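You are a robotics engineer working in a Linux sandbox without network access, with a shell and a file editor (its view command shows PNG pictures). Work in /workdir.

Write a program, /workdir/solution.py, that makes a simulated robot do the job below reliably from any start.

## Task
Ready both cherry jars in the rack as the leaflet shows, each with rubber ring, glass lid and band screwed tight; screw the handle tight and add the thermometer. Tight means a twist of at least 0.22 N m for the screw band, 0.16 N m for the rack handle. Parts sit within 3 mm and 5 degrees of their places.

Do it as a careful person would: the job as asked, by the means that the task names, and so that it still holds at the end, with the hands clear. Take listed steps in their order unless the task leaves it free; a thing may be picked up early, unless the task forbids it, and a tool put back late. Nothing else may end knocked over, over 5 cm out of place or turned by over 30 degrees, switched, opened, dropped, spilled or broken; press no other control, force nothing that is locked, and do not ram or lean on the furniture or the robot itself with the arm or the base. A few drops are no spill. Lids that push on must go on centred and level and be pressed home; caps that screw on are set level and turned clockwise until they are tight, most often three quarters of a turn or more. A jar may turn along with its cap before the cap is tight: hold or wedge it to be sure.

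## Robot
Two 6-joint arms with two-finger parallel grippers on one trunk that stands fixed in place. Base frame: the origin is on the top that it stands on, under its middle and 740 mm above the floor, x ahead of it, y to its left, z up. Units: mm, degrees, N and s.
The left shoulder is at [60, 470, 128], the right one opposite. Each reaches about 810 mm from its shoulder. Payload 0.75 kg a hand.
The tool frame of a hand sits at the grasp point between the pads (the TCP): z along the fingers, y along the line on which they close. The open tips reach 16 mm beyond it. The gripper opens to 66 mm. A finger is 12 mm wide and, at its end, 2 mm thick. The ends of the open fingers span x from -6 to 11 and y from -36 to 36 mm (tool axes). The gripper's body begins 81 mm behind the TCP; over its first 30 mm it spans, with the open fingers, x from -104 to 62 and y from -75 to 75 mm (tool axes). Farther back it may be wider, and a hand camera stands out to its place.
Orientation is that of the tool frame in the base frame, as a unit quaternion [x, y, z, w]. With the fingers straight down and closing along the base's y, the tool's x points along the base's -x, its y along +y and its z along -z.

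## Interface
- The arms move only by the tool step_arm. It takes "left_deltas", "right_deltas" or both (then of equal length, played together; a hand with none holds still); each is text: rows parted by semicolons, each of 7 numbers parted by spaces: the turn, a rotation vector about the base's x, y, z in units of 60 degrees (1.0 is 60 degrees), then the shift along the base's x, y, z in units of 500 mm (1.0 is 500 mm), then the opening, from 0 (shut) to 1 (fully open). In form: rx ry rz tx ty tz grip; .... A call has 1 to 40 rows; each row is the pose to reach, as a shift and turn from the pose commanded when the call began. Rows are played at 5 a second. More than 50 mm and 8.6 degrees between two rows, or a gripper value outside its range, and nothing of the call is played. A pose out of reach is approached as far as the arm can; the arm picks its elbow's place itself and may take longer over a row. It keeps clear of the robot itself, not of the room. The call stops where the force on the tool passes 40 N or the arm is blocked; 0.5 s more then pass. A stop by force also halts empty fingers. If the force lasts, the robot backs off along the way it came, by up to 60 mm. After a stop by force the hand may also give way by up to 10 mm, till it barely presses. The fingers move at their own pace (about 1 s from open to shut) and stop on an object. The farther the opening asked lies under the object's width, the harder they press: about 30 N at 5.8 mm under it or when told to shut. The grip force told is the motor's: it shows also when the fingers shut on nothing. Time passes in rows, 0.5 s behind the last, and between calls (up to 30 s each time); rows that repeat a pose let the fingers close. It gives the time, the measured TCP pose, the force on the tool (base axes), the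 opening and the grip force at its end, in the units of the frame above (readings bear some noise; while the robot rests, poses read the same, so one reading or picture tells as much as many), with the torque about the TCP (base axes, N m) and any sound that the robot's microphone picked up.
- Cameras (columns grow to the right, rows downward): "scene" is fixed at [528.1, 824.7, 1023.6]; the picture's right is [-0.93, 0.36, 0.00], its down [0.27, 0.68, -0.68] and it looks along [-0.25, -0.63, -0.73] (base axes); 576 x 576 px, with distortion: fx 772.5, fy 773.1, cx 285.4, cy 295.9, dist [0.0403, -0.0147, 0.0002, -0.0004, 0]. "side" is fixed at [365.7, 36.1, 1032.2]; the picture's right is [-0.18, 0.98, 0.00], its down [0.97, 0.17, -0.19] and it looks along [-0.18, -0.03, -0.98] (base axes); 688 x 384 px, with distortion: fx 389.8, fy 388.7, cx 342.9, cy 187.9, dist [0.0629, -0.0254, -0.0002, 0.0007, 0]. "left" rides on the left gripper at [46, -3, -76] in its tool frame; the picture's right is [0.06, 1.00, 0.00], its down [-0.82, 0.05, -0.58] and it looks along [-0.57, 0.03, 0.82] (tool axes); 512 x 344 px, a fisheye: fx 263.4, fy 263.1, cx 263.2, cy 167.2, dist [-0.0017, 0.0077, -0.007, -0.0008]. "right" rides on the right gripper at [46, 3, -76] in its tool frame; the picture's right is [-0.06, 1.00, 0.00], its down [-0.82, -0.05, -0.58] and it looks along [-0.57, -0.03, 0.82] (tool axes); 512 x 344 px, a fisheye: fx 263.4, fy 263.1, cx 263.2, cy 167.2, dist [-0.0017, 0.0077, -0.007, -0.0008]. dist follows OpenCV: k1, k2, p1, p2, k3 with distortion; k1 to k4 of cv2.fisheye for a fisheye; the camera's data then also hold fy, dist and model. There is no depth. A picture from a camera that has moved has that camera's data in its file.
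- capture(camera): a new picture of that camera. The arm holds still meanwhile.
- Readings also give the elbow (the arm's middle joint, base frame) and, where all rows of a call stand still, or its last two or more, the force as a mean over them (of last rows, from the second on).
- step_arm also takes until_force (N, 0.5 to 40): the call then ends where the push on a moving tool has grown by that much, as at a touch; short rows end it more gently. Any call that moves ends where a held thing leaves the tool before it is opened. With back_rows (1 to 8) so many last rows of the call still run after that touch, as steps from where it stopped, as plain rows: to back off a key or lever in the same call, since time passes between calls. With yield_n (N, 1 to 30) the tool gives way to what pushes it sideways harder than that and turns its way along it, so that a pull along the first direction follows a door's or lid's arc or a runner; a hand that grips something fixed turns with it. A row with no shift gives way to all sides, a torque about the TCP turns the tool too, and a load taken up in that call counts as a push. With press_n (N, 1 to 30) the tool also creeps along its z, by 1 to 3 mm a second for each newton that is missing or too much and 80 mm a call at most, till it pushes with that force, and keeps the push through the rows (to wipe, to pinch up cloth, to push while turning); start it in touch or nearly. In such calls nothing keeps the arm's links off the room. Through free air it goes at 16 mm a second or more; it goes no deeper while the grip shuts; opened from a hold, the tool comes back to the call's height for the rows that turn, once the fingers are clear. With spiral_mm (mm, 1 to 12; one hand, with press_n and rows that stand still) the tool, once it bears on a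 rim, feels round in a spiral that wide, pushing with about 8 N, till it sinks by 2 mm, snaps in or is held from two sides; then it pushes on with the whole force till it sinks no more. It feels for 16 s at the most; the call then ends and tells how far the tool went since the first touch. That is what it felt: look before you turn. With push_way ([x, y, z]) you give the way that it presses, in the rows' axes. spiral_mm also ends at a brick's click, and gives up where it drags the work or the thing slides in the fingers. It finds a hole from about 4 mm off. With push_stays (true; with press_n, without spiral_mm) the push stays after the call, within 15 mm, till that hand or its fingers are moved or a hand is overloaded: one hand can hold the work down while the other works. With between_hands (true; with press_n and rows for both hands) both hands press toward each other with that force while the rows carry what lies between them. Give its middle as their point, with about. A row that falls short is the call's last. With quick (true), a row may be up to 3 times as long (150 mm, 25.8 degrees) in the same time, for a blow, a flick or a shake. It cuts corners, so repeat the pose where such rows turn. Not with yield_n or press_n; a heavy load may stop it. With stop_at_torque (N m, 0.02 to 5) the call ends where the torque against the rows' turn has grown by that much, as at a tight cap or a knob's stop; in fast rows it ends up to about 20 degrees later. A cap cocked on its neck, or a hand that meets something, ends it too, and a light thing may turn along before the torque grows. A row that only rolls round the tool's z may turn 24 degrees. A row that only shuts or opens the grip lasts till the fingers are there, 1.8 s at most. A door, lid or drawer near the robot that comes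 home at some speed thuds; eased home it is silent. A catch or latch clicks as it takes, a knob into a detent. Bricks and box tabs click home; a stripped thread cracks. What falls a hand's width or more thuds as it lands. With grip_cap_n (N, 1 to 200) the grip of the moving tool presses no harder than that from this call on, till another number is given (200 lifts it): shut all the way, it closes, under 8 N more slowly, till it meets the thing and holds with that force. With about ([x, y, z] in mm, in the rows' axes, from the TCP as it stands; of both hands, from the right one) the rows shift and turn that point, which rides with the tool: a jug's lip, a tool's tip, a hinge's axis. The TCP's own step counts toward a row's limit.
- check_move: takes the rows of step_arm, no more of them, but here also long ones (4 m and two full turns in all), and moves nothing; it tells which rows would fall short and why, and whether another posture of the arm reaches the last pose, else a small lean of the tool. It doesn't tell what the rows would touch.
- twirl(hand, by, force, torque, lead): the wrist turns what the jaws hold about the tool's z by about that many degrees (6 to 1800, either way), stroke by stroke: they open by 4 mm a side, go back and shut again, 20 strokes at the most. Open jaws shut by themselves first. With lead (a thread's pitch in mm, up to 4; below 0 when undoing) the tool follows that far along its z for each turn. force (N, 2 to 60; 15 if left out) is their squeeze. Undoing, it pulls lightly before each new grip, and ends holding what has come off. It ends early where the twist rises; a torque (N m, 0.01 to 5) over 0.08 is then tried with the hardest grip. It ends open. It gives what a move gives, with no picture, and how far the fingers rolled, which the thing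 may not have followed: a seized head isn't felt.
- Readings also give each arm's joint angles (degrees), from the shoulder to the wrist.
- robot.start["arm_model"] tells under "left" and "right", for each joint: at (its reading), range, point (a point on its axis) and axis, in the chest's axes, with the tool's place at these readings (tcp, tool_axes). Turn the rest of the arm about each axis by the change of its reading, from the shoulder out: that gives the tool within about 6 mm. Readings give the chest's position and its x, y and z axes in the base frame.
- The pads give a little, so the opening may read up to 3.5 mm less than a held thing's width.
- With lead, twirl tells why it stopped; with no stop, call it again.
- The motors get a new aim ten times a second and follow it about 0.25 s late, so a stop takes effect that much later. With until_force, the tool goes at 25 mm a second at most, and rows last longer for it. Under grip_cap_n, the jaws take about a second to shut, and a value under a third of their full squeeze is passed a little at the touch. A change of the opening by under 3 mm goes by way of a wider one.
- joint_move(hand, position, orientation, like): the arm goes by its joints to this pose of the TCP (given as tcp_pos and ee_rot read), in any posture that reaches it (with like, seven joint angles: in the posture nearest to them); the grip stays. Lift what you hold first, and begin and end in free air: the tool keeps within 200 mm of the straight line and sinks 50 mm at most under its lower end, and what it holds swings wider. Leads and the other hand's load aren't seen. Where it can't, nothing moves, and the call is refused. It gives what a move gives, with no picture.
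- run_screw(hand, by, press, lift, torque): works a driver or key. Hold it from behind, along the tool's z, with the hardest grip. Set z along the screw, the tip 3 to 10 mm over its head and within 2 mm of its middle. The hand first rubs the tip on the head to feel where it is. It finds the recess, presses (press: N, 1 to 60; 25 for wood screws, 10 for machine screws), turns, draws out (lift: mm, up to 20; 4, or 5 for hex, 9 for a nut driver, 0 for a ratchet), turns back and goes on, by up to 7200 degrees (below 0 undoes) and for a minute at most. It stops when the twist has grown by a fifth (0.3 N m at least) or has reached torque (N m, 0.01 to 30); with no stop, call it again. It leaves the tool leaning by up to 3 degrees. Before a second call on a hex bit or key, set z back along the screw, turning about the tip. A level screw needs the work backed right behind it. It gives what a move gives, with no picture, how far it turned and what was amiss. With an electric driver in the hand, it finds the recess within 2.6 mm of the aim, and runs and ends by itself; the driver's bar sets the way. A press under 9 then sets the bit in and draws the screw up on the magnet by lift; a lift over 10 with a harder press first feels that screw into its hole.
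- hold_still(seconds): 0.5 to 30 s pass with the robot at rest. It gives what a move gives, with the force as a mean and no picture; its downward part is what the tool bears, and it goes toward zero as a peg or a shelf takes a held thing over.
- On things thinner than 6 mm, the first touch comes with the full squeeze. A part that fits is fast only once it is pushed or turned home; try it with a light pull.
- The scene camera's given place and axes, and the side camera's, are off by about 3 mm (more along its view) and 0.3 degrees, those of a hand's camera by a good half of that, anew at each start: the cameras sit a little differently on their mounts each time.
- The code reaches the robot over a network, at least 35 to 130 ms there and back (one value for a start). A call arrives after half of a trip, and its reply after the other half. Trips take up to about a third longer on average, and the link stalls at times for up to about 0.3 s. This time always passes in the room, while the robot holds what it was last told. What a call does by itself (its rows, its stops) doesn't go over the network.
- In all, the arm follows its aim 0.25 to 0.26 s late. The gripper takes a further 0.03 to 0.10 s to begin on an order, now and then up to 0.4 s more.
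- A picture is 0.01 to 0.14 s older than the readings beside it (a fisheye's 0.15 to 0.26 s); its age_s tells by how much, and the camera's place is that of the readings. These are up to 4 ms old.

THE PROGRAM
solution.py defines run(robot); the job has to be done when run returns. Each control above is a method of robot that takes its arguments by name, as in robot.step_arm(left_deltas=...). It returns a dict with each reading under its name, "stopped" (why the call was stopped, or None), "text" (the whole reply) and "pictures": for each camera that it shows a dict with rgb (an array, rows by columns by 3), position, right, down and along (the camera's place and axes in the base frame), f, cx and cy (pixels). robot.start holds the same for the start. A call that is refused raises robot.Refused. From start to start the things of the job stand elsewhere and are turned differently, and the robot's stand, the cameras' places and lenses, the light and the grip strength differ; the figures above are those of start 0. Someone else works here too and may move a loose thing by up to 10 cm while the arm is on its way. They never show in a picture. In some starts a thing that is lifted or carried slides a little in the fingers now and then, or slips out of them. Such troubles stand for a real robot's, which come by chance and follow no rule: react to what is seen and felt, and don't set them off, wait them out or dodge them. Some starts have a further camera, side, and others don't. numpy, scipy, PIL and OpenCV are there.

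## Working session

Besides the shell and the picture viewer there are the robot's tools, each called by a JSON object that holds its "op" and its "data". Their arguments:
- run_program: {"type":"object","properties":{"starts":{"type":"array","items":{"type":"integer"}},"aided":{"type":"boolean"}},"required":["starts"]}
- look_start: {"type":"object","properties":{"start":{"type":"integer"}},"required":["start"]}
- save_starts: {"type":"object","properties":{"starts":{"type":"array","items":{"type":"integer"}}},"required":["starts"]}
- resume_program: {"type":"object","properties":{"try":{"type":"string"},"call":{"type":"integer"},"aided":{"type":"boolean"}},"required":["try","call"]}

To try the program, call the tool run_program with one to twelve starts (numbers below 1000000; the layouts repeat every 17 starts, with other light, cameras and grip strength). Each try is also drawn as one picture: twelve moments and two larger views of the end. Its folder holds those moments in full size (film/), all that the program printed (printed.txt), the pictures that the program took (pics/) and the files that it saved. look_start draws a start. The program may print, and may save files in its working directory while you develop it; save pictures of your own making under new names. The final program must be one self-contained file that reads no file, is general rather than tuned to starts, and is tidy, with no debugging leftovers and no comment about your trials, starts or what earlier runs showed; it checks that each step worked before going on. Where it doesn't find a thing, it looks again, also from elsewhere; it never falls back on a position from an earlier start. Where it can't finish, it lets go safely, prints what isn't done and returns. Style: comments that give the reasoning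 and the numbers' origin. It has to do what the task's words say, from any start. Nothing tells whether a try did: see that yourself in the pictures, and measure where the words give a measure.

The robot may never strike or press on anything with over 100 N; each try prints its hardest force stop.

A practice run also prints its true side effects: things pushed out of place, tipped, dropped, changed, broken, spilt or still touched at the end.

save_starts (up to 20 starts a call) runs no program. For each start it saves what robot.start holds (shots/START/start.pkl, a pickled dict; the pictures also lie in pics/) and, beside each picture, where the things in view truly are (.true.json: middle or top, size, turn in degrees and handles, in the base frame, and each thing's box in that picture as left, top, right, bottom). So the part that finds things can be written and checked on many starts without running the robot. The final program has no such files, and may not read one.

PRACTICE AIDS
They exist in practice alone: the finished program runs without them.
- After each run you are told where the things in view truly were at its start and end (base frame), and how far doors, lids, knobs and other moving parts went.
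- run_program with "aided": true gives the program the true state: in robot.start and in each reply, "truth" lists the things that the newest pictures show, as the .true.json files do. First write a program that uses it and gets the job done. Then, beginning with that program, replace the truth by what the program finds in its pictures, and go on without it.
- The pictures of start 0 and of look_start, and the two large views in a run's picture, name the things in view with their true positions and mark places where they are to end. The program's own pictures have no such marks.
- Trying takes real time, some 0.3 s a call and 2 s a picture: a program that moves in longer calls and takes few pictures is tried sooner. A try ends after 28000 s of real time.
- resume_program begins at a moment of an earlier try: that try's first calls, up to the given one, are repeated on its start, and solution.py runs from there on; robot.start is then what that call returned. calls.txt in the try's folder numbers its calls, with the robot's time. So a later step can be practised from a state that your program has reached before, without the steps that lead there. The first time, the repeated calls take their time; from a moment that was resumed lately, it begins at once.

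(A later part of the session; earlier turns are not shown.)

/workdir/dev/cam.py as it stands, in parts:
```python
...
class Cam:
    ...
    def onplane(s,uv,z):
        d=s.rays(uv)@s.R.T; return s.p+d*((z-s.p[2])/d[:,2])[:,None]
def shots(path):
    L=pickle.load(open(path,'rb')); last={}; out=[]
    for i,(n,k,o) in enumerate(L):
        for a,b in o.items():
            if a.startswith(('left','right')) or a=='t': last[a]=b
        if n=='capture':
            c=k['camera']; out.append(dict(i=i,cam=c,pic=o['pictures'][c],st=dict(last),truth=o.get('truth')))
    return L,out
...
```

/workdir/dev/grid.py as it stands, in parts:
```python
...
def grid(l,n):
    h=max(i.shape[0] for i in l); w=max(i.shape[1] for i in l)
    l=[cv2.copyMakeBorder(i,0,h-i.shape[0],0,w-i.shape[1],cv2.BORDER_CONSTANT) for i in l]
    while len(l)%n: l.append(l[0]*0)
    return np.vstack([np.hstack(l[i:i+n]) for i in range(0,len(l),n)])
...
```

{"op": "run_program", "data": {"starts": [2,3,9], "aided": true}}

```text
start 2: the program ran to its end; ended at 324 s after 381 calls; force stops 0; side effects: none; picture: runs/004_start2/film.png
truly, at the start (base frame, mm): boiler rack middle [186.0, -18.0, 22.0], turned 91.0 degrees; open jar of cherries middle [92.0, -213.0, 53.0], turned 92.0 degrees; rubber ring middle [280.0, -291.0, 18.0], turned 71.0 degrees; glass lid middle [324.0, 61.0, 6.0], turned 115.0 degrees; open jar of cherries middle [181.0, -301.0, 53.0], turned 117.0 degrees; rubber ring middle [306.0, -215.0, 18.0], turned 71.0 degrees; glass lid middle [343.0, 183.0, 6.0], turned 65.0 degrees; bottling thermometer middle [61.0, 310.0, 82.0], turned 72.0 degrees; screw band middle [158.0, 179.0, 14.0], turned 86.0 degrees; screw band middle [242.0, 204.0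, 14.0], turned 119.0 degrees; rack handle middle [37.0, 234.0, 88.0], turned 72.0 degrees; ring board middle [293.0, -253.0, 8.0], turned 71.0 degrees; handle holder middle [49.0, 272.0, 20.0], turned 72.0 degrees
truly, at the end (base frame, mm): boiler rack middle [186.0, -18.0, 22.0], turned 91.0 degrees; open jar of cherries middle [92.0, -213.0, 53.0], turned 92.0 degrees; rubber ring middle [280.0, -291.0, 18.0], turned 71.0 degrees; glass lid middle [324.0, 61.0, 6.0], turned 115.0 degrees; open jar of cherries middle [181.0, -301.0, 53.0], turned 117.0 degrees; rubber ring middle [306.0, -215.0, 18.0], turned 71.0 degrees; glass lid middle [343.0, 183.0, 6.0], turned 65.0 degrees; bottling thermometer middle [61.0, 310.0, 82.0], turned 72.0 degrees; screw band middle [158.0, 179.0, 14.0], turned 86.0 degrees; screw band middle [242.0, 204.0, 14.0], turned 119.0 degrees; rack handle middle [37.0, 234.0, 88.0], turned 72.0 degrees; ring board middle [293.0, -253.0, 8.0], turned 71.0 degrees; handle holder middle [49.0, 272.0, 20.0], turned 72.0 degrees
16, 0.06, 0.04] op 66.1 0.1 None t 304.9 [72.3, 19.6, 0.0, 76.6, 0.5, 84.8, -7.7]
right to [196. -38. 156.] err [-0.3 -1.3  0.1] [-0.7  0.9 -0.2] F [1.3, 3.6, 2.3] T [-0.17, 0.05, 0.03] op 66.1 0.0 None t 305.9 [72.3, 19.6, 0.0, 77.0, 0.5, 84.4, -7.7]
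right to [196. -38. 154.] err [-0.6 -1.4  0.8] [-0.7  0.8 -0.2] F [1.9, 4.0, 2.7] T [-0.15, 0.03, -0.01] op 66.1 0.0 None t 306.7 [72.3, 19.6, 0.0, 77.3, 0.5, 84.0, -7.7]
right to [196. -38. 152.] err [-0.3 -1.3  1.4] [-0.6  0.7 -0.2] F [1.3, 3.7, 2.5] T [-0.17, 0.03, -0.03] op 66.1 0.0 None t 307.5 [72.3, 19.6, 0.0, 77.5, 0.5, 83.7, -7.7]
right to [196. -38. 150.] err [-0.2 -1.   1.6] [-0.6  0.7 -0.2] F [1.0, 3.3, 3.5] T [-0.14, 0.03, 0.03] op 66.1 0.1 None t 308.3 [72.3, 19.6, 0.0, 77.9, 0.5, 83.3, -7.7]
right to [196. -38. 148.] err [-0.4 -1.4  2.1] [-0.6  0.7 -0.2] F [0.8, 4.4, 1.9] T [-0.16, 0.02, 0.02] op 66.1 0.1 None t 309.1 [72.3, 19.6, 0.0, 78.1, 0.5, 83.0, -7.7]
right to [196. -38. 146.] err [-0.6 -1.4  2.9] [-0.6  0.7 -0.2] F [0.6, 3.5, 3.2] T [-0.17, 0.05, -0.01] op 66.1 0.1 None t 310.0 [72.3, 19.6, 0.0, 78.4, 0.5, 82.7, -7.7]
right to [196. -38. 144.] err [-0.5 -0.8  4.4] [-0.3  0.7 -0.2] F [2.0, 2.8, 2.6] T [-0.13, 0.05, 0.03] op 66.1 0.1 None t 310.8 [72.3, 19.6, 0.0, 78.5, 0.5, 82.4, -7.6]
right to [196. -38. 142.] err [-0.5 -1.1  4. ] [-0.4  0.7 -0.2] F [0.8, 3.3, 3.1] T [-0.14, 0.04, 0.01] op 66.1 0.1 None t 311.6 [72.3, 19.6, 0.0, 78.9, 0.5, 82.0, -7.6]
right to [196. -38. 144.] err [-0.5 -1.1  1.8] [-0.4  0.7 -0.2] F [-0.5, -2.4, 0.5] T [0.05, -0.03, -0.02] op 66.1 0.0 None t 312.4 [72.3, 19.7, 0.0, 79.0, 0.5, 82.0, -7.6]
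right to [196. -38. 146.] err [-0.9 -1.9 -0.2] [-0.6  0.7 -0.1] F [-1.3, -4.3, -1.9] T [0.15, -0.05, 0.01] op 66.1 0.1 None t 313.2 [72.3, 19.7, 0.0, 78.9, 0.5, 82.2, -7.6]
right to [196. -38. 148.] err [-1.  -2.8 -1.9] [-0.9  0.9 -0.1] F [-2.0, -4.3, -2.7] T [0.19, -0.04, 0.01] op 66.1 0.2 None t 314.0 [72.3, 19.7, 0.0, 78.9, 0.5, 82.5, -7.6]
right to [196. -38. 150.] err [-1.2 -3.2 -3.1] [-1.1  0.9 -0.1] F [-1.1, -6.1, -2.6] T [0.14, -0.07, -0.01] op 66.1 0.1 None t 314.8 [72.3, 19.7, 0.0, 78.7, 0.5, 82.9, -7.6]
[194.9 -40.5 148.4]
right to [196. -38. 240.] err [-0.8 -2.5 -4.3] [-0.9  0.9 -0.1] F [-2.6, -6.2, -3.4] T [0.12, -0.05, -0.02] op 66.1 0.0 None t 321.6 [72.3, 19.8, 0.0, 61.5, 0.5, 99.9, -7.6]
right to [ 250 -330  280] err [0.9 3.3 2.2] [-0.2  0.8  0.4] F [5.8, 3.6, 3.4] T [0.14, -0.13, 0.0] op 66.1 0.1 None t 323.8 [36.6, -21.4, 0.0, 101.3, 0.3, 100.9, 6.2]

start 3: the program ran to its end; ended at 327 s after 378 calls; force stops 0; side effects: none; picture: runs/004_start3/film.png
truly, at the start (base frame, mm): boiler rack middle [184.0, -26.0, 22.0], turned 88.0 degrees; open jar of cherries middle [61.0, -210.0, 53.0], turned 117.0 degrees; rubber ring middle [327.0, -300.0, 18.0], turned 99.0 degrees; glass lid middle [260.0, 167.0, 6.0], turned 97.0 degrees; open jar of cherries middle [148.0, -209.0, 53.0], turned 89.0 degrees; rubber ring middle [314.0, -221.0, 18.0], turned 99.0 degrees; glass lid middle [325.0, 283.0, 6.0], turned 54.0 degrees; bottling thermometer middle [16.0, 203.0, 82.0], turned 117.0 degrees; screw band middle [184.0, 165.0, 14.0], turned 90.0 degrees; screw band middle [195.0, 319.0, 14.0], turned 66.0 degrees; rack handle middle [52.0, 132.0, 88.0], turned 117.0 degrees; ring board middle [321.0, -261.0, 8.0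], turned 99.0 degrees; handle holder middle [34.0, 167.0, 20.0], turned 117.0 degrees
truly, at the end (base frame, mm): boiler rack middle [184.0, -26.0, 22.0], turned 88.0 degrees; open jar of cherries middle [61.0, -210.0, 53.0], turned 117.0 degrees; rubber ring middle [327.0, -300.0, 18.0], turned 99.0 degrees; glass lid middle [260.0, 167.0, 6.0], turned 97.0 degrees; open jar of cherries middle [148.0, -209.0, 53.0], turned 89.0 degrees; rubber ring middle [314.0, -221.0, 18.0], turned 99.0 degrees; glass lid middle [325.0, 283.0, 6.0], turned 54.0 degrees; bottling thermometer middle [16.0, 203.0, 82.0], turned 117.0 degrees; screw band middle [184.0, 165.0, 14.0], turned 90.0 degrees; screw band middle [195.0, 319.0, 14.0], turned 66.0 degrees; rack handle middle [52.0, 132.0, 88.0], turned 117.0 degrees; ring board middle [321.0, -261.0, 8.0], turned 99.0 degrees; handle holder middle [34.0, 167.0, 20.0], turned 117.0 degrees
-0.21, 0.04, 0.03] op 66.0 0.2 None t 308.0 [72.3, 18.0, 0.0, 79.2, 0.4, 84.3, -8.0]
right to [194. -46. 156.] err [-0.7 -1.8  1.8] [-1.   0.8  0. ] F [0.4, 2.2, 1.3] T [-0.19, 0.04, 0.02] op 66.0 0.0 None t 308.9 [72.3, 18.0, 0.0, 79.2, 0.4, 84.0, -8.0]
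right to [194. -46. 154.] err [-0.2 -1.3  1.5] [-0.8  0.7  0. ] F [0.9, 5.5, 3.5] T [-0.18, 0.08, 0.04] op 66.0 0.0 None t 309.7 [72.3, 18.0, 0.0, 79.6, 0.4, 83.4, -8.0]
right to [194. -46. 152.] err [-0.5 -1.7  1.8] [-0.8  0.7  0. ] F [1.4, 3.3, 3.3] T [-0.19, 0.08, 0.01] op 66.0 0.2 None t 310.5 [72.3, 18.0, 0.0, 79.9, 0.4, 83.1, -8.0]
right to [194. -46. 150.] err [-0.4 -0.7  3.6] [-0.5  0.6  0.2] F [1.1, 3.5, 2.8] T [-0.19, 0.09, 0.0] op 66.0 0.0 None t 311.3 [72.3, 18.0, 0.0, 80.0, 0.4, 82.8, -8.0]
right to [194. -46. 148.] err [-0.5 -1.1  3.5] [-0.7  0.6  0.2] F [1.5, 3.3, 3.5] T [-0.13, 0.08, -0.03] op 66.0 0.1 None t 312.1 [72.3, 18.0, 0.0, 80.4, 0.4, 82.4, -8.0]
right to [194. -46. 146.] err [-0.7 -1.5  3.2] [-0.7  0.6  0.2] F [1.1, 2.5, 2.6] T [-0.22, 0.12, -0.02] op 66.0 0.1 None t 313.1 [72.3, 18.0, 0.0, 80.8, 0.4, 82.0, -8.0]
right to [194. -46. 144.] err [-0.7 -1.4  3.9] [-0.7  0.6  0.2] F [0.7, 2.9, 3.7] T [-0.18, 0.07, -0.02] op 66.0 0.1 None t 313.9 [72.3, 18.0, 0.0, 81.0, 0.4, 81.7, -8.0]
right to [194. -46. 142.] err [-0.8 -1.7  3.8] [-0.7  0.6  0.2] F [1.2, 3.8, 3.1] T [-0.19, 0.08, -0.06] op 66.0 0.0 None t 314.7 [72.3, 18.0, 0.0, 81.4, 0.4, 81.3, -8.0]
right to [194. -46. 144.] err [-0.9 -2.   1.4] [-0.7  0.6  0.2] F [-0.5, -4.3, -1.6] T [0.16, -0.06, 0.01] op 66.0 0.0 None t 315.5 [72.3, 18.0, 0.0, 81.5, 0.4, 81.3, -8.0]
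right to [194. -46. 146.] err [-1.1 -2.9 -0.5] [-0.9  0.7  0. ] F [-2.1, -6.7, -2.9] T [0.17, -0.06, 0.01] op 66.0 0.1 None t 316.3 [72.3, 18.0, 0.0, 81.5, 0.4, 81.6, -8.0]
right to [194. -46. 148.] err [-1.4 -3.7 -1.6] [-1.1  0.7  0.1] F [-1.6, -6.0, -3.3] T [0.2, -0.03, 0.0] op 66.0 0.1 None t 317.1 [72.3, 18.0, 0.0, 81.3, 0.4, 82.0, -8.0]
right to [194. -46. 150.] err [-1.5 -4.2 -3.1] [-1.3  0.8  0.1] F [-1.7, -5.9, -3.6] T [0.18, -0.08, -0.05] op 66.0 0.1 None t 317.9 [72.3, 18.0, 0.0, 81.2, 0.4, 82.3, -8.0]
[192.7 -49.4 148.2]
right to [194. -46. 240.] err [-0.5 -2.3  0.4] [-0.8  0.8  0. ] F [-1.9, -7.4, -4.4] T [0.09, 0.01, -0.01] op 66.0 0.0 None t 324.7 [72.2, 17.9, 0.0, 63.4, 0.4, 99.6, -7.9]
right to [ 250 -330  280] err [1.1 3.8 3.8] [-0.1  0.9  0.3] F [4.6, 3.2, 3.5] T [0.08, -0.17, 0.0] op 66.0 0.0 None t 326.9 [36.6, -21.2, 0.0, 100.7, 0.4, 101.3, 6.3]

start 9: the program ran to its end; ended at 314 s after 375 calls; force stops 0; side effects: none; picture: runs/004_start9/film.png
truly, at the start (base frame, mm): boiler rack middle [171.0, -10.0, 22.0], turned -82.0 degrees; open jar of cherries middle [239.0, 180.0, 53.0], turned -80.0 degrees; rubber ring middle [18.0, 247.0, 18.0], turned -74.0 degrees; glass lid middle [6.0, -123.0, 6.0], turned -58.0 degrees; open jar of cherries middle [134.0, 223.0, 53.0], turned -81.0 degrees; rubber ring middle [40.0, 170.0, 18.0], turned -74.0 degrees; glass lid middle [4.0, -225.0, 6.0], turned -129.0 degrees; bottling thermometer middle [293.0, -259.0, 82.0], turned -78.0 degrees; screw band middle [192.0, -198.0, 14.0], turned -89.0 degrees; screw band middle [180.0, -281.0, 14.0], turned -74.0 degrees; rack handle middle [277.0, -181.0, 88.0], turned -78.0 degrees; leaflet middle [478.0, 100.0, 133.0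], turned -86.0 degrees; handle holder middle [285.0, -220.0, 20.0], turned -78.0 degrees; ring board middle [29.0, 208.0, 8.0], turned -74.0 degrees
truly, at the end (base frame, mm): boiler rack middle [171.0, -10.0, 22.0], turned -82.0 degrees; open jar of cherries middle [239.0, 180.0, 53.0], turned -80.0 degrees; rubber ring middle [18.0, 247.0, 18.0], turned -74.0 degrees; glass lid middle [6.0, -123.0, 6.0], turned -58.0 degrees; open jar of cherries middle [134.0, 223.0, 53.0], turned -81.0 degrees; rubber ring middle [40.0, 170.0, 18.0], turned -74.0 degrees; glass lid middle [4.0, -225.0, 6.0], turned -129.0 degrees; bottling thermometer middle [293.0, -259.0, 82.0], turned -78.0 degrees; screw band middle [192.0, -198.0, 14.0], turned -89.0 degrees; screw band middle [180.0, -281.0, 14.0], turned -74.0 degrees; rack handle middle [277.0, -181.0, 88.0], turned -78.0 degrees; handle holder middle [285.0, -220.0, 20.0], turned -78.0 degrees; leaflet middle [478.0, 100.0, 133.0], turned -86.0 degrees; ring board middle [29.0, 208.0, 8.0], turned -74.0 degrees; star anise jar middle [533.0, -535.0, 55.0], turned -102.0 degrees
0.18, 0.06, 0.0] op 66.0 0.1 None t 295.5 [74.4, 20.4, 0.0, 76.2, 0.5, 84.8, -5.8]
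right to [181. -30. 156.] err [-0.2 -1.6 -1.6] [-0.9  0.7  0. ] F [1.2, 2.3, 3.1] T [-0.17, 0.03, -0.04] op 66.0 0.0 None t 296.4 [74.4, 20.4, 0.0, 76.2, 0.5, 84.5, -5.8]
right to [181. -30. 154.] err [ 0.  -1.4 -1. ] [-0.7  0.8  0.1] F [2.5, 4.6, 3.2] T [-0.17, 0.03, 0.02] op 66.0 0.0 None t 297.1 [74.4, 20.4, 0.0, 76.5, 0.5, 84.1, -5.8]
right to [181. -30. 152.] err [-0.1 -0.9  0. ] [-0.6  0.7  0. ] F [1.4, 3.7, 3.1] T [-0.18, 0.03, 0.0] op 66.0 0.0 None t 297.9 [74.4, 20.4, 0.0, 76.6, 0.5, 83.8, -5.8]
right to [181. -30. 150.] err [-0.3 -1.   0.2] [-0.6  0.7  0. ] F [1.2, 3.8, 2.8] T [-0.19, 0.05, 0.0] op 66.0 0.0 None t 298.7 [74.4, 20.4, 0.0, 77.0, 0.5, 83.3, -5.8]
right to [181. -30. 148.] err [-0.3 -1.3  0.1] [-0.6  0.7  0. ] F [1.2, 4.3, 3.7] T [-0.2, 0.03, -0.03] op 66.0 0.1 None t 299.5 [74.4, 20.4, 0.0, 77.3, 0.5, 83.0, -5.8]
right to [181. -30. 146.] err [-0.2 -1.8  0.5] [-0.6  0.7  0. ] F [1.0, 4.0, 2.7] T [-0.15, 0.06, -0.01] op 66.0 0.1 None t 300.4 [74.4, 20.4, 0.0, 77.7, 0.5, 82.7, -5.8]
right to [181. -30. 144.] err [-0.1 -1.3  1.1] [-0.5  0.6  0. ] F [0.2, 4.1, 3.6] T [-0.18, 0.04, -0.04] op 66.0 0.1 None t 301.1 [74.4, 20.4, 0.0, 77.9, 0.5, 82.3, -5.8]
right to [181. -30. 142.] err [-0.2 -1.5  1.4] [-0.5  0.6  0. ] F [0.4, 3.8, 3.4] T [-0.15, 0.03, 0.02] op 66.0 0.2 None t 301.9 [74.4, 20.4, 0.0, 78.3, 0.5, 82.0, -5.8]
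right to [181. -30. 144.] err [-0.2 -1.6 -0.7] [-0.5  0.6  0. ] F [-1.5, -3.4, -0.7] T [0.12, -0.05, -0.01] op 66.0 0.0 None t 302.7 [74.4, 20.4, 0.0, 78.3, 0.5, 82.0, -5.8]
right to [181. -30. 146.] err [-0.4 -2.4 -2.8] [-0.7  0.8  0.1] F [-0.4, -3.6, -1.1] T [0.17, -0.06, 0.01] op 66.0 0.0 None t 303.5 [74.4, 20.4, 0.0, 78.3, 0.5, 82.2, -5.8]
right to [181. -30. 148.] err [-0.7 -3.4 -4.4] [-1.1  0.7  0.1] F [-1.5, -5.7, -2.8] T [0.17, -0.04, 0.01] op 66.0 0.1 None t 304.3 [74.4, 20.4, 0.0, 78.2, 0.5, 82.6, -5.8]
right to [181. -30. 150.] err [-0.6 -3.9 -5.7] [-1.1  0.8  0. ] F [-1.6, -5.9, -3.3] T [0.19, -0.07, -0.03] op 66.0 0.1 None t 305.1 [74.4, 20.4, 0.0, 78.1, 0.5, 82.8, -5.8]
[180.3 -32.9 145.4]
right to [181. -30. 240.] err [-0.6 -2.5  0.3] [-0.4  0.5  0.3] F [-2.5, -9.8, -5.6] T [0.1, -0.01, 0.03] op 66.0 0.0 None t 311.8 [74.4, 20.4, 0.0, 59.7, 0.5, 100.5, -5.8]
right to [ 250 -330  280] err [1.3 2.4 2. ] [-0.   0.9  0.4] F [5.3, 3.9, 3.5] T [0.13, -0.09, 0.01] op 66.0 0.1 None t 314.0 [36.3, -21.4, 0.0, 101.3, 0.5, 100.9, 5.9]
```

```bash
cd /workdir; grep -n -v "^left to\|^right to" runs/004_start2/printed.txt | head -20 | cut -c1-400; cat > dev/holes.py <<'EOF'
import numpy as np, cv2
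def dark_spots(rgb):
    g=cv2.cvtColor(rgb,cv2.COLOR_RGB2GRAY).astype(np.float32)
    gs=cv2.GaussianBlur(g,(0,0),0.7)
    bg=cv2.morphologyEx(gs,cv2.MORPH_CLOSE,cv2.getStructuringElement(cv2.MORPH_ELLIPSE,(19,19)))
    rel=1-(gs+4)/(bg+4)
    n,lab,st,cen=cv2.connectedComponentsWithStats((rel>0.36).astype(np.uint8))
    out=[]
    for i in range(1,n):
        x,y,w,h,a=st[i]
        if a<5 or a>260 or a<0.58*w*h or max(w,h)>2.3*min(w,h) or x<3 or y<3 or x+w>g.shape[1]-3 or y+h>g.shape[0]-3: continue
        sl=np.s_[y-2:y+h+2,x-2:x+w+2]; m=cv2.dilate((lab[sl]==i).astype(np.uint8),np.ones((3,3),np.uint8))
        W=np.clip(rel[sl]-0.15,0,None)*m; W=np.minimum(W,0.8*W.max()); yy,xx=np.mgrid[sl]
        out.append([(W*xx).sum()/W.sum(),(W*yy).sum()/W.sum(),a])
    return np.array(out).reshape(-1,3)
EOF
cat > dev/t2.py <<'EOF'
import sys; sys.path.insert(0,'dev')
from cam import *; from grid import grid; from holes import *
L,S=shots('runs/003_start0/log.pkl')
np.set_printoptions(precision=1,suppress=True,linewidth=200)
for i in (2,3,4,6):
    c=Cam(S[i]['pic']); h=dark_spots(c.rgb); P=c.onplane(h[:,:2],5)
    print(np.c_[Rot.from_euler('z',-78,degrees=True).apply(P-[141,35,0])[:,:2],h[:,2]].T)
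L,S=shots('runs/004_start2/log.pkl')
ims=[]
for s in S[0:44:3]+S[50:60:2]:
    im=s['pic']['rgb'][:,:,::-1].copy()
    for x,y,a in dark_spots(s['pic']['rgb']): cv2.circle(im,(int(x+.5),int(y+.5)),1,(0,0,255),-1)
    ims.append(im)
cv2.imwrite('v/a.png',cv2.resize(grid(ims[:16],4),None,fx=.8,fy=.8,interpolation=cv2.INTER_AREA))
EOF
python3 dev/t2.py
```

```text
2:every row is in reach dict_keys(['stopped', 'text', 'every row is in reach', 'truth', 'pictures'])
4:every row is in reach dict_keys(['stopped', 'text', 'every row is in reach', 'truth', 'pictures'])
106:[195.6   4.3 141.1]
109:every row is in reach dict_keys(['stopped', 'text', 'every row is in reach', 'truth', 'pictures'])
111:every row is in reach dict_keys(['stopped', 'text', 'every row is in reach', 'truth', 'pictures'])
213:[194.9 -40.5 148.4]
[[    3.9    -8.7    80.9    89.     96.9     8.6    70.7    78.7   -31.4   -23.7   -91.    -49.2   -41.5   -33.3   -55.    -58.8   -50.9  -307.2  -153.1  -144.    -72.8  -303.1  -798.2  -408.3
   -361.5  -342.1  -350.9  -215.1  -711.4 -1023.9  -428.   -632.5 -1234.9  -641.   -607.6]
 [  294.4   335.5    10.2    -6.4   -22.9   164.8    -5.    -21.4    19.      2.2   153.     20.      4.    -12.4    29.5     5.3   -10.7   200.3  -182.2  -285.2  -537.5   -55.5   462.     43.6
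    -49.4   -89.5   -72.4  -977.6   227.2   380.  -1065.5   -52.7   291.2 -1154.3  -909.4]
 [   65.    188.     26.     22.     24.      5.     26.     21.     22.     23.      5.     18.     16.     21.      5.     17.     15.      9.      9.      5.     39.      7.     81.     27.
     31.     78.      5.     62.      7.     56.     39.      7.     32.     28.     11. ]]
[[  71.4   79.6  -89.9  -23.   -30.9  -95.8  -40.3  -32.1  -48.1 -112.  -131.   -49.5  -57.5 -131.8  -36.7 -236.5  -53.4  -49.8 -147.4 -169.9 -624.7 -180.8 -485.1 -493.1 -393.  -546.3 -808.3 -296.1
  -361.5 -997.1 -675.8 -550. ]
 [  -7.9  -24.3  248.8   -1.8   14.5  134.4   -0.3  -16.3   15.5  153.3  179.9  -15.     0.8   83.6 -153.   155.9 -316.  -441.4 -183.6 -172.9  364.6 -803.    75.7   68.2  -62.5   47.7  302.6 -599.5
  -889.8  236.9  -70.4 -977.9]
 [  42.    38.    22.    41.    30.     9.    25.    32.    26.     6.    19.    28.    26.    16.     6.     5.    10.    28.    15.   204.    75.    63.    11.     6.    18.   153.    51.     5.
    41.    37.    10.    30. ]]
[[ -33.4  -52.3  -34.5  -61.8  -44.2  -26.3   84.9  104.4  -73.   -46.8  -72.    73.9  -36.    93.3  113.2 -152.7 -221.  -171.1 -180.2 -359.4  489.2  -55.3 -360.   307.2  487.  -360.7  -51.1   36.
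  -272.8   -1.7   63.9  488.7]
 [  18.6   14.1   12.9   -0.8   -2.1   -3.3    4.6    3.8  -11.1  -14.3  -15.2  -10.6  -18.4  -12.   -13.5 -105.  -128.2 -138.3 -152.8 -279.6 -329.  -256.4 -395.4 -336.3 -460.9 -513.4 -374.6 -343.6
  -460.1 -359.8 -368.6 -595.1]
 [   7.    68.    76.    58.    65.    70.    44.    53.    10.    55.    15.    49.    64.    47.    46.    14.    10.    31.     5.    68.    66.    10.    48.    20.    49.    27.   138.     5.
     8.     7.     8.    33. ]]
[[ -51.8   78.8   98.   -15.2  -29.8  -60.5  -43.8   68.5   87.4  106.6  -52.6  -35.2   77.    95.9  -63.3  -62.7   11.3  231.5  349.6 -226.1  501.7  194.9 -226.8  -11.8  501.1  262.4 -227.5 -160.1
   500.7]
 [  17.2    8.1    6.7    6.6    2.1    2.6    1.4   -7.2   -8.7  -10.2  -13.1  -14.5  -24.   -25.7  -25.5  -77.9  -80.7  -95.9 -133.7 -212.1 -298.8 -202.  -304.2 -232.1 -419.2 -313.7 -397.8 -360.3
  -540.1]
 [  51.   114.   104.    12.    23.    41.    45.    96.    91.    80.    42.    64.    72.    74.    14.    14.    16.     8.    14.    66.    67.    11.    46.    15.    47.    17.    29.     8.
    34. ]]
```

View /workdir/v/a.png

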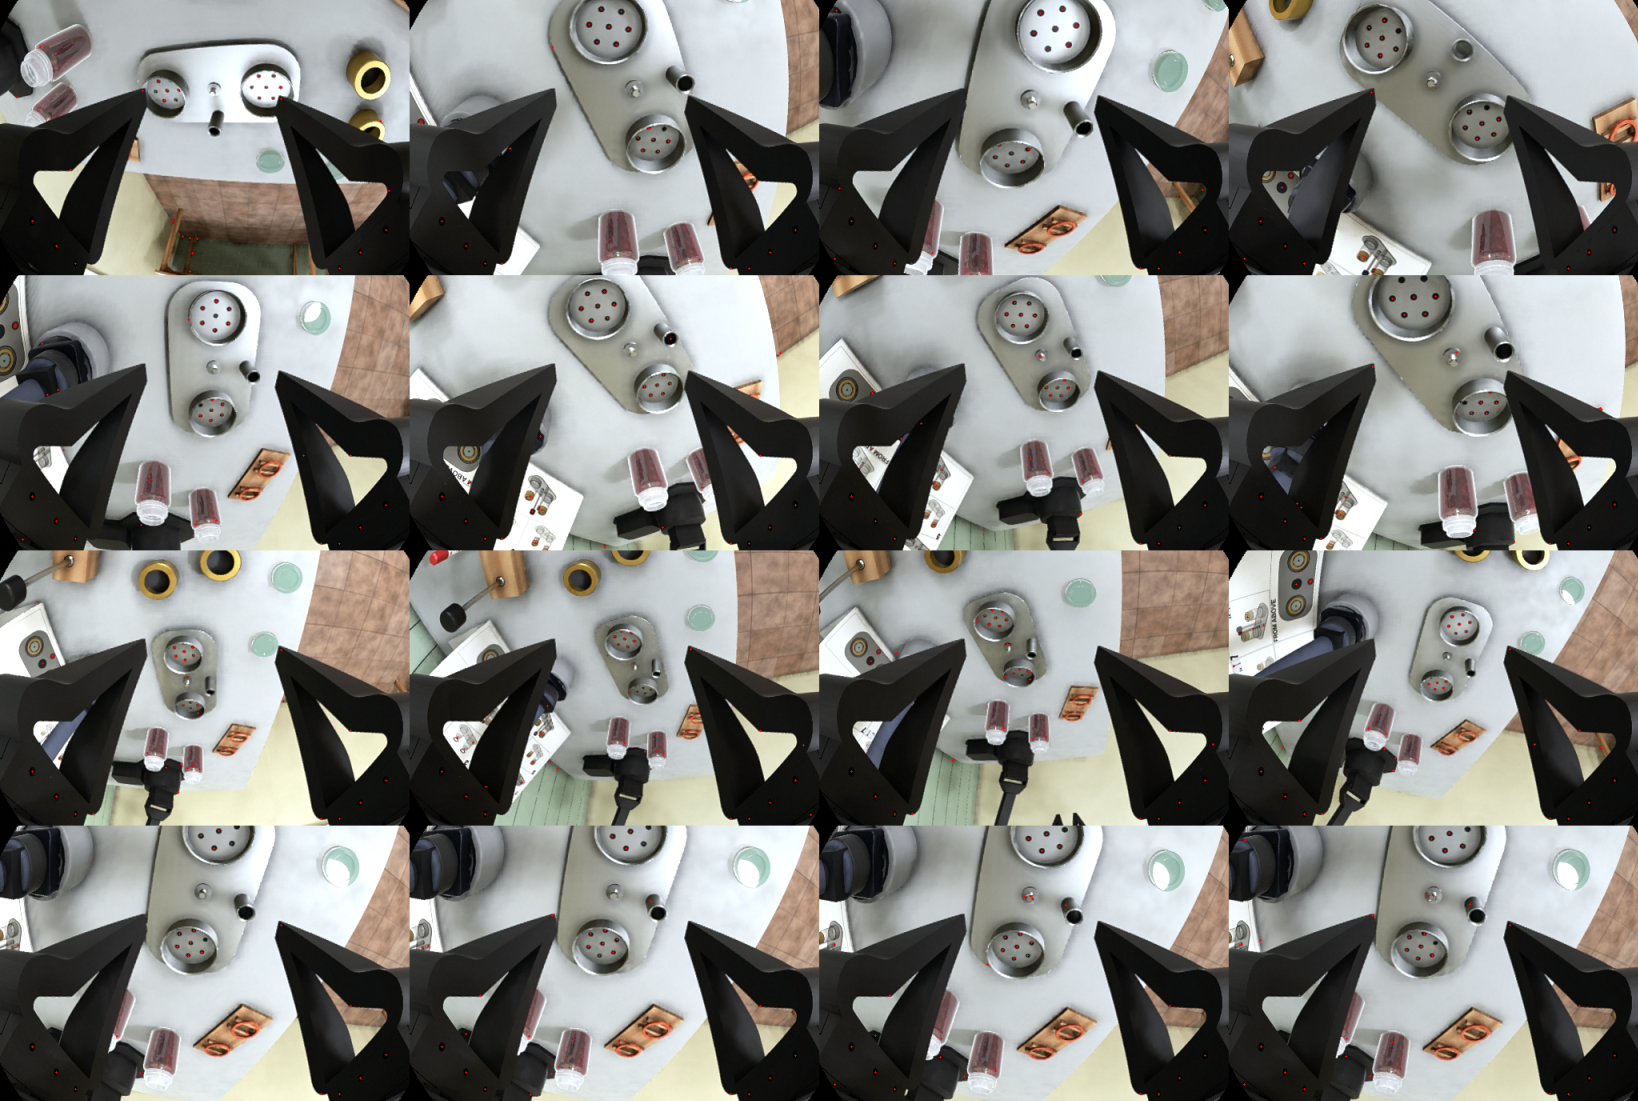

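```bash
cd /workdir; cat > dev/kin.py <<'EOF'
import numpy as np
from scipy.spatial.transform import Rotation as Rot
def rodr(a,t):
    K=np.array([[0,-a[2],a[1]],[a[2],0,-a[0]],[-a[1],a[0],0]]); return np.eye(3)+np.sin(t)*K+(1-np.cos(t))*K@K
IDX=[0,1,3,4,5,6]
class Kin:
    def __init__(s,m,chest=(0,0,128)):
        s.at=np.radians(np.array(m['at'])[IDX]); s.ax=np.array(m['axis'])[IDX]; s.ax/=np.linalg.norm(s.ax,axis=1)[:,None]
        s.pt=np.array(m['point'])[IDX]+chest; s.tcp=np.array(m['tcp'])+chest
        u,_,vt=np.linalg.svd(np.array(m['tool_axes']).T); s.R0=u@vt
    def fk(s,q):
        R=np.eye(3); t=np.zeros(3); A=[];P=[]
        for a,p,d in zip(s.ax,s.pt,q-s.at):
            A.append(R@a); P.append(R@p+t); r=rodr(a,d); t=t+R@(p-r@p); R=R@r
        return R@s.tcp+t,R@s.R0,np.array(A),np.array(P)
    def jac(s,q):
        p,R,A,P=s.fk(q); return np.vstack([np.cross(A,p-P).T,A.T])
    def ik(s,p,R,q):
        q=q.copy()
        for _ in range(20):
            p0,R0,A,P=s.fk(q); e=np.r_[p-p0,Rot.from_matrix(R@R0.T).as_rotvec()]
            d=np.linalg.solve(np.vstack([np.cross(A,p0-P).T,A.T]),e); q+=d
            if abs(d).max()<1e-7: break
        return q
EOF
cat > dev/t3.py <<'EOF'
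import sys; sys.path.insert(0,'dev')
from cam import *; from kin import *
np.set_printoptions(precision=2,suppress=True,linewidth=200)
for run in ['004_start2','004_start9']:
  L,S=shots(f'runs/{run}/log.pkl')
  for h in ['left','right']:
    K=Kin(L[0][2]['arm_model'][h]); E=[];C=[];D=[]
    print(np.array(K.fk(np.zeros(6))[3]).ravel(),K.fk(np.zeros(6))[0],K.fk(np.zeros(6))[2].ravel())
    for s in S:
        if s['cam']!=h: continue
        q=np.radians(np.array(s['st'][h+'_joint angles'])[IDX]); p,R,_,_=K.fk(q)
        Rr=Rot.from_quat(s['st'][h+'_ee_rot']).as_matrix(); pr=np.array(s['st'][h+'_tcp_pos'])
        E.append(np.r_[p-pr,np.degrees(Rot.from_matrix(R@Rr.T).as_rotvec())])
        c=Cam(s['pic']); C.append(np.r_[Rr.T@(c.p-pr),np.degrees(Rot.from_matrix(Rr.T@c.R).as_rotvec())])
    print(run,h,'fk',np.mean(E,0),np.std(E,0),'cam',np.mean(C,0),np.std(C,0))
    rows=[]
    for n,k,o in L:
        if n=='step_arm' and h+'_deltas' in k:
            q=np.radians(np.array(o[h+'_joint angles'])[IDX]); qr=K.ik(np.array(o[h+'_tcp_pos']),Rot.from_quat(o[h+'_ee_rot']).as_matrix(),q)
            qc=K.ik(o['cmd'][h][0],Rot.from_quat(o['cmd'][h][1]).as_matrix(),q)
            tau=K.jac(q).T@np.r_[np.array(o[h+'_contact_force'])/1000,o[h+'_wrist_torque']]
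            rows.append(np.r_[np.degrees(qc),np.degrees(qc-qr),tau])
    rows=np.array(rows)
    if run=='004_start2' and h=='right': print(np.c_[np.diff(rows[:,:6],axis=0),rows[1:,6:]][np.r_[0:16,36:100]])
EOF
python3 dev/t3.py
```

```text
[ 60.   470.    80.    60.   470.   128.   119.51 470.01 428.   119.52 470.03 628.09 119.52 470.03 728.06 119.53 469.98 832.77] [119.45 470.05 927.78] [ 0.  0. -1.  0.  1.  0.  0.  1.  0. -0. -0. -1.  0.  1. -0. -0.  0. -1.]
004_start2 left fk [ 0.05  0.03  0.06  0.01 -0.    0.01] [0.25 0.2  0.29 0.07 0.05 0.07] cam [ 47.47  -3.1  -76.66 -28.09 -26.42  83.71] [0.37 0.57 0.16 0.07 0.05 0.06]
[  60.   -470.     80.     60.   -470.    128.    119.53 -469.99  428.04  119.5  -470.01  628.09  119.46 -470.05  728.01  119.43 -470.    832.72] [ 119.33 -469.97  927.72] [ 0.  0.  1. -0.  1.  0. -0.  1. -0. -0. -0.  1. -0.  1.  0. -0. -0.  1.]
004_start2 right fk [-0.05  0.01  0.18  0.02  0.01 -0.  ] [0.22 0.22 0.28 0.07 0.05 0.07] cam [ 47.19   2.84 -76.42 -26.86 -28.59  90.26] [0.27 0.44 0.18 0.06 0.05 0.05]
[[ 49.13  20.33  -3.61 ...   0.14   1.42   0.  ]
 [ -9.98   4.66  -6.01 ...  -0.1    1.84  -0.01]
 [  1.93  18.07 -20.55 ...   0.1    1.49  -0.04]
 ...
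 [ -0.     0.06   0.29 ...   0.05  -0.53  -0.01]
 [  0.    -0.06  -0.29 ...  -0.06   0.43   0.02]
 [  0.    -0.06  -0.29 ...  -0.02   0.73  -0.01]]
[ 60.   470.    80.    60.   470.   128.   119.55 469.99 428.01 119.52 469.99 628.05 119.5  470.02 728.03 119.53 470.04 832.84] [119.51 469.99 927.75] [ 0.  0. -1.  0.  1.  0.  0.  1.  0.  0.  0. -1. -0.  1.  0. -0.  0. -1.]
004_start9 left fk [ 0.    0.07  0.01 -0.   -0.   -0.01] [0.21 0.18 0.28 0.06 0.05 0.07] cam [ 46.66  -4.   -76.53 -28.17 -26.47  83.6 ] [0.66 0.3  0.21 0.06 0.07 0.05]
[  60.   -470.     80.     60.   -470.    128.    119.54 -470.01  428.04  119.53 -470.02  628.06  119.56 -469.98  728.04  119.51 -469.97  832.74] [ 119.47 -469.99  927.75] [ 0.  0.  1.  0.  1.  0.  0.  1. -0.  0.  0.  1. -0.  1. -0.  0.  0.  1.]
004_start9 right fk [ 0.01  0.06  0.05  0.   -0.   -0.01] [0.26 0.19 0.26 0.05 0.05 0.05] cam [ 46.8    2.02 -76.48 -26.79 -28.51  90.19] [0.47 0.36 0.19 0.05 0.06 0.05]
```

```bash
cd /workdir; cat > dev/t3.py <<'EOF'
import sys; sys.path.insert(0,'dev')
from cam import *; from kin import *
np.set_printoptions(precision=2,suppress=True,linewidth=200,threshold=100000)
for run in ['004_start2','004_start3','004_start9']:
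  L,S=shots(f'runs/{run}/log.pkl')
  for h in ['left','right']:
    K=Kin(L[0][2]['arm_model'][h]); A=[];B=[]
    for s in S:
        if s['cam']!=h: continue
        Rr=Rot.from_quat(s['st'][h+'_ee_rot']).as_matrix(); pr=np.array(s['st'][h+'_tcp_pos'])
        c=Cam(s['pic']); A.append(np.c_[Rr,np.eye(3)]); B.append(c.p-pr)
    A=np.vstack(A);B=np.hstack(B); x=np.linalg.lstsq(A,B,rcond=None)[0]; print(run,h,x,(A@x-B).reshape(-1,3).std(0))
    rows=[]
    for n,k,o in L:
        if n=='step_arm' and h+'_deltas' in k:
            q=np.radians(np.array(o[h+'_joint angles'])[IDX]); qr=K.ik(np.array(o[h+'_tcp_pos']),Rot.from_quat(o[h+'_ee_rot']).as_matrix(),q)
            qc=K.ik(o['cmd'][h][0],Rot.from_quat(o['cmd'][h][1]).as_matrix(),q)
            tau=K.jac(q).T@np.r_[np.array(o[h+'_contact_force'])/1000,o[h+'_wrist_torque']]
            rows.append(np.r_[np.degrees(qc),np.degrees(qc-qr),tau])
    rows=np.array(rows)
    if run=='004_start2' and h=='right':
        import matplotlib; matplotlib.use('Agg'); import matplotlib.pyplot as plt
        f,ax=plt.subplots(6,1,figsize=(16,12))
        for j in range(6):
            ax[j].plot(rows[1:,6+j],'.-'); ax[j].plot(np.clip(np.diff(rows[:,j]),-.6,.6),'r.'); ax[j].grid()
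        plt.tight_layout(); plt.savefig('v/a.png',dpi=80)
EOF
python3 dev/t3.py
```

```text
004_start2 left [ 46.48  -2.76 -76.23  -0.41   1.16   0.42] [0.2  0.18 0.14]
004_start2 right [ 46.51   2.77 -76.3   -0.2   -0.8    0.12] [0.17 0.18 0.15]Traceback (most recent call last):
  File "/workdir/dev/t3.py", line 22, in <module>
    import matplotlib; matplotlib.use('Agg'); import matplotlib.pyplot as plt
    ^^^^^^^^^^^^^^^^^
ModuleNotFoundError: No module named 'matplotlib'
```

```bash
cd /workdir; cat > dev/plot.py <<'EOF'
import numpy as np, cv2
COL=[(200,80,0),(0,0,220),(0,150,0),(150,0,150),(0,140,220),(80,80,80)]
def panel(series,w=1400,h=170,title='',lines=True):
    im=np.full((h,w,3),255,np.uint8)
    ss=[(np.arange(len(s)),np.array(s)) if not isinstance(s,tuple) else (np.array(s[0]),np.array(s[1])) for s in series]
    X=np.hstack([s[0] for s in ss]);Y=np.hstack([s[1] for s in ss]); x0,x1,y0,y1=X.min(),X.max()+1e-9,np.nanmin(Y),np.nanmax(Y)+1e-9
    f=lambda x,y:(int(45+(x-x0)/(x1-x0)*(w-55)),int(h-14-(y-y0)/(y1-y0)*(h-24)))
    for y in np.linspace(y0,y1,5): cv2.line(im,f(x0,y),f(x1,y),(225,225,225)); cv2.putText(im,'%.3g'%y,(0,f(x0,y)[1]+4),0,.36,(0,0,0))
    for x in np.linspace(x0,x1,6)[:-1]: cv2.putText(im,'%.3g'%x,(f(x,y0)[0],h-1),0,.36,(0,0,0))
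    if y0<0<y1: cv2.line(im,f(x0,0),f(x1,0),(150,150,150))
    for (x,y),c in zip(ss,COL*3):
        P=[f(a,b) for a,b in zip(x,y) if np.isfinite(b)]
        for p in P: cv2.circle(im,p,2,c,-1)
        if lines: cv2.polylines(im,[np.int32(P)],False,c,1,cv2.LINE_AA)
    cv2.putText(im,title,(55,12),0,.45,(0,0,0)); return im
EOF
python3 - <<'EOF'
s=open('/workdir/dev/t3.py').read()
s=s[:s.index("        import matplotlib")]+"""        from plot import panel
        cv2.imwrite('v/a.png',np.vstack([panel([rows[1:,6+j],np.clip(np.diff(rows[:,j]),-.6,.6)],title=f'j{j} cmd-read, dcmd') for j in range(6)]))
"""
open('/workdir/dev/t3.py','w').write(s)
EOF
python3 dev/t3.py
```

```text
004_start2 left [ 46.48  -2.76 -76.23  -0.41   1.16   0.42] [0.2  0.18 0.14]
004_start2 right [ 46.51   2.77 -76.3   -0.2   -0.8    0.12] [0.17 0.18 0.15]
004_start3 left [ 46.45  -2.78 -76.07   0.65  -1.03   0.52] [0.15 0.17 0.14]
004_start3 right [ 46.46   2.76 -76.2   -0.05   0.91   0.26] [0.18 0.17 0.15]
004_start9 left [ 46.59  -2.84 -75.85  -1.34   0.11   0.7 ] [0.16 0.17 0.18]
004_start9 right [ 46.36   2.74 -76.16   0.82  -0.6    0.31] [0.18 0.17 0.16]
```

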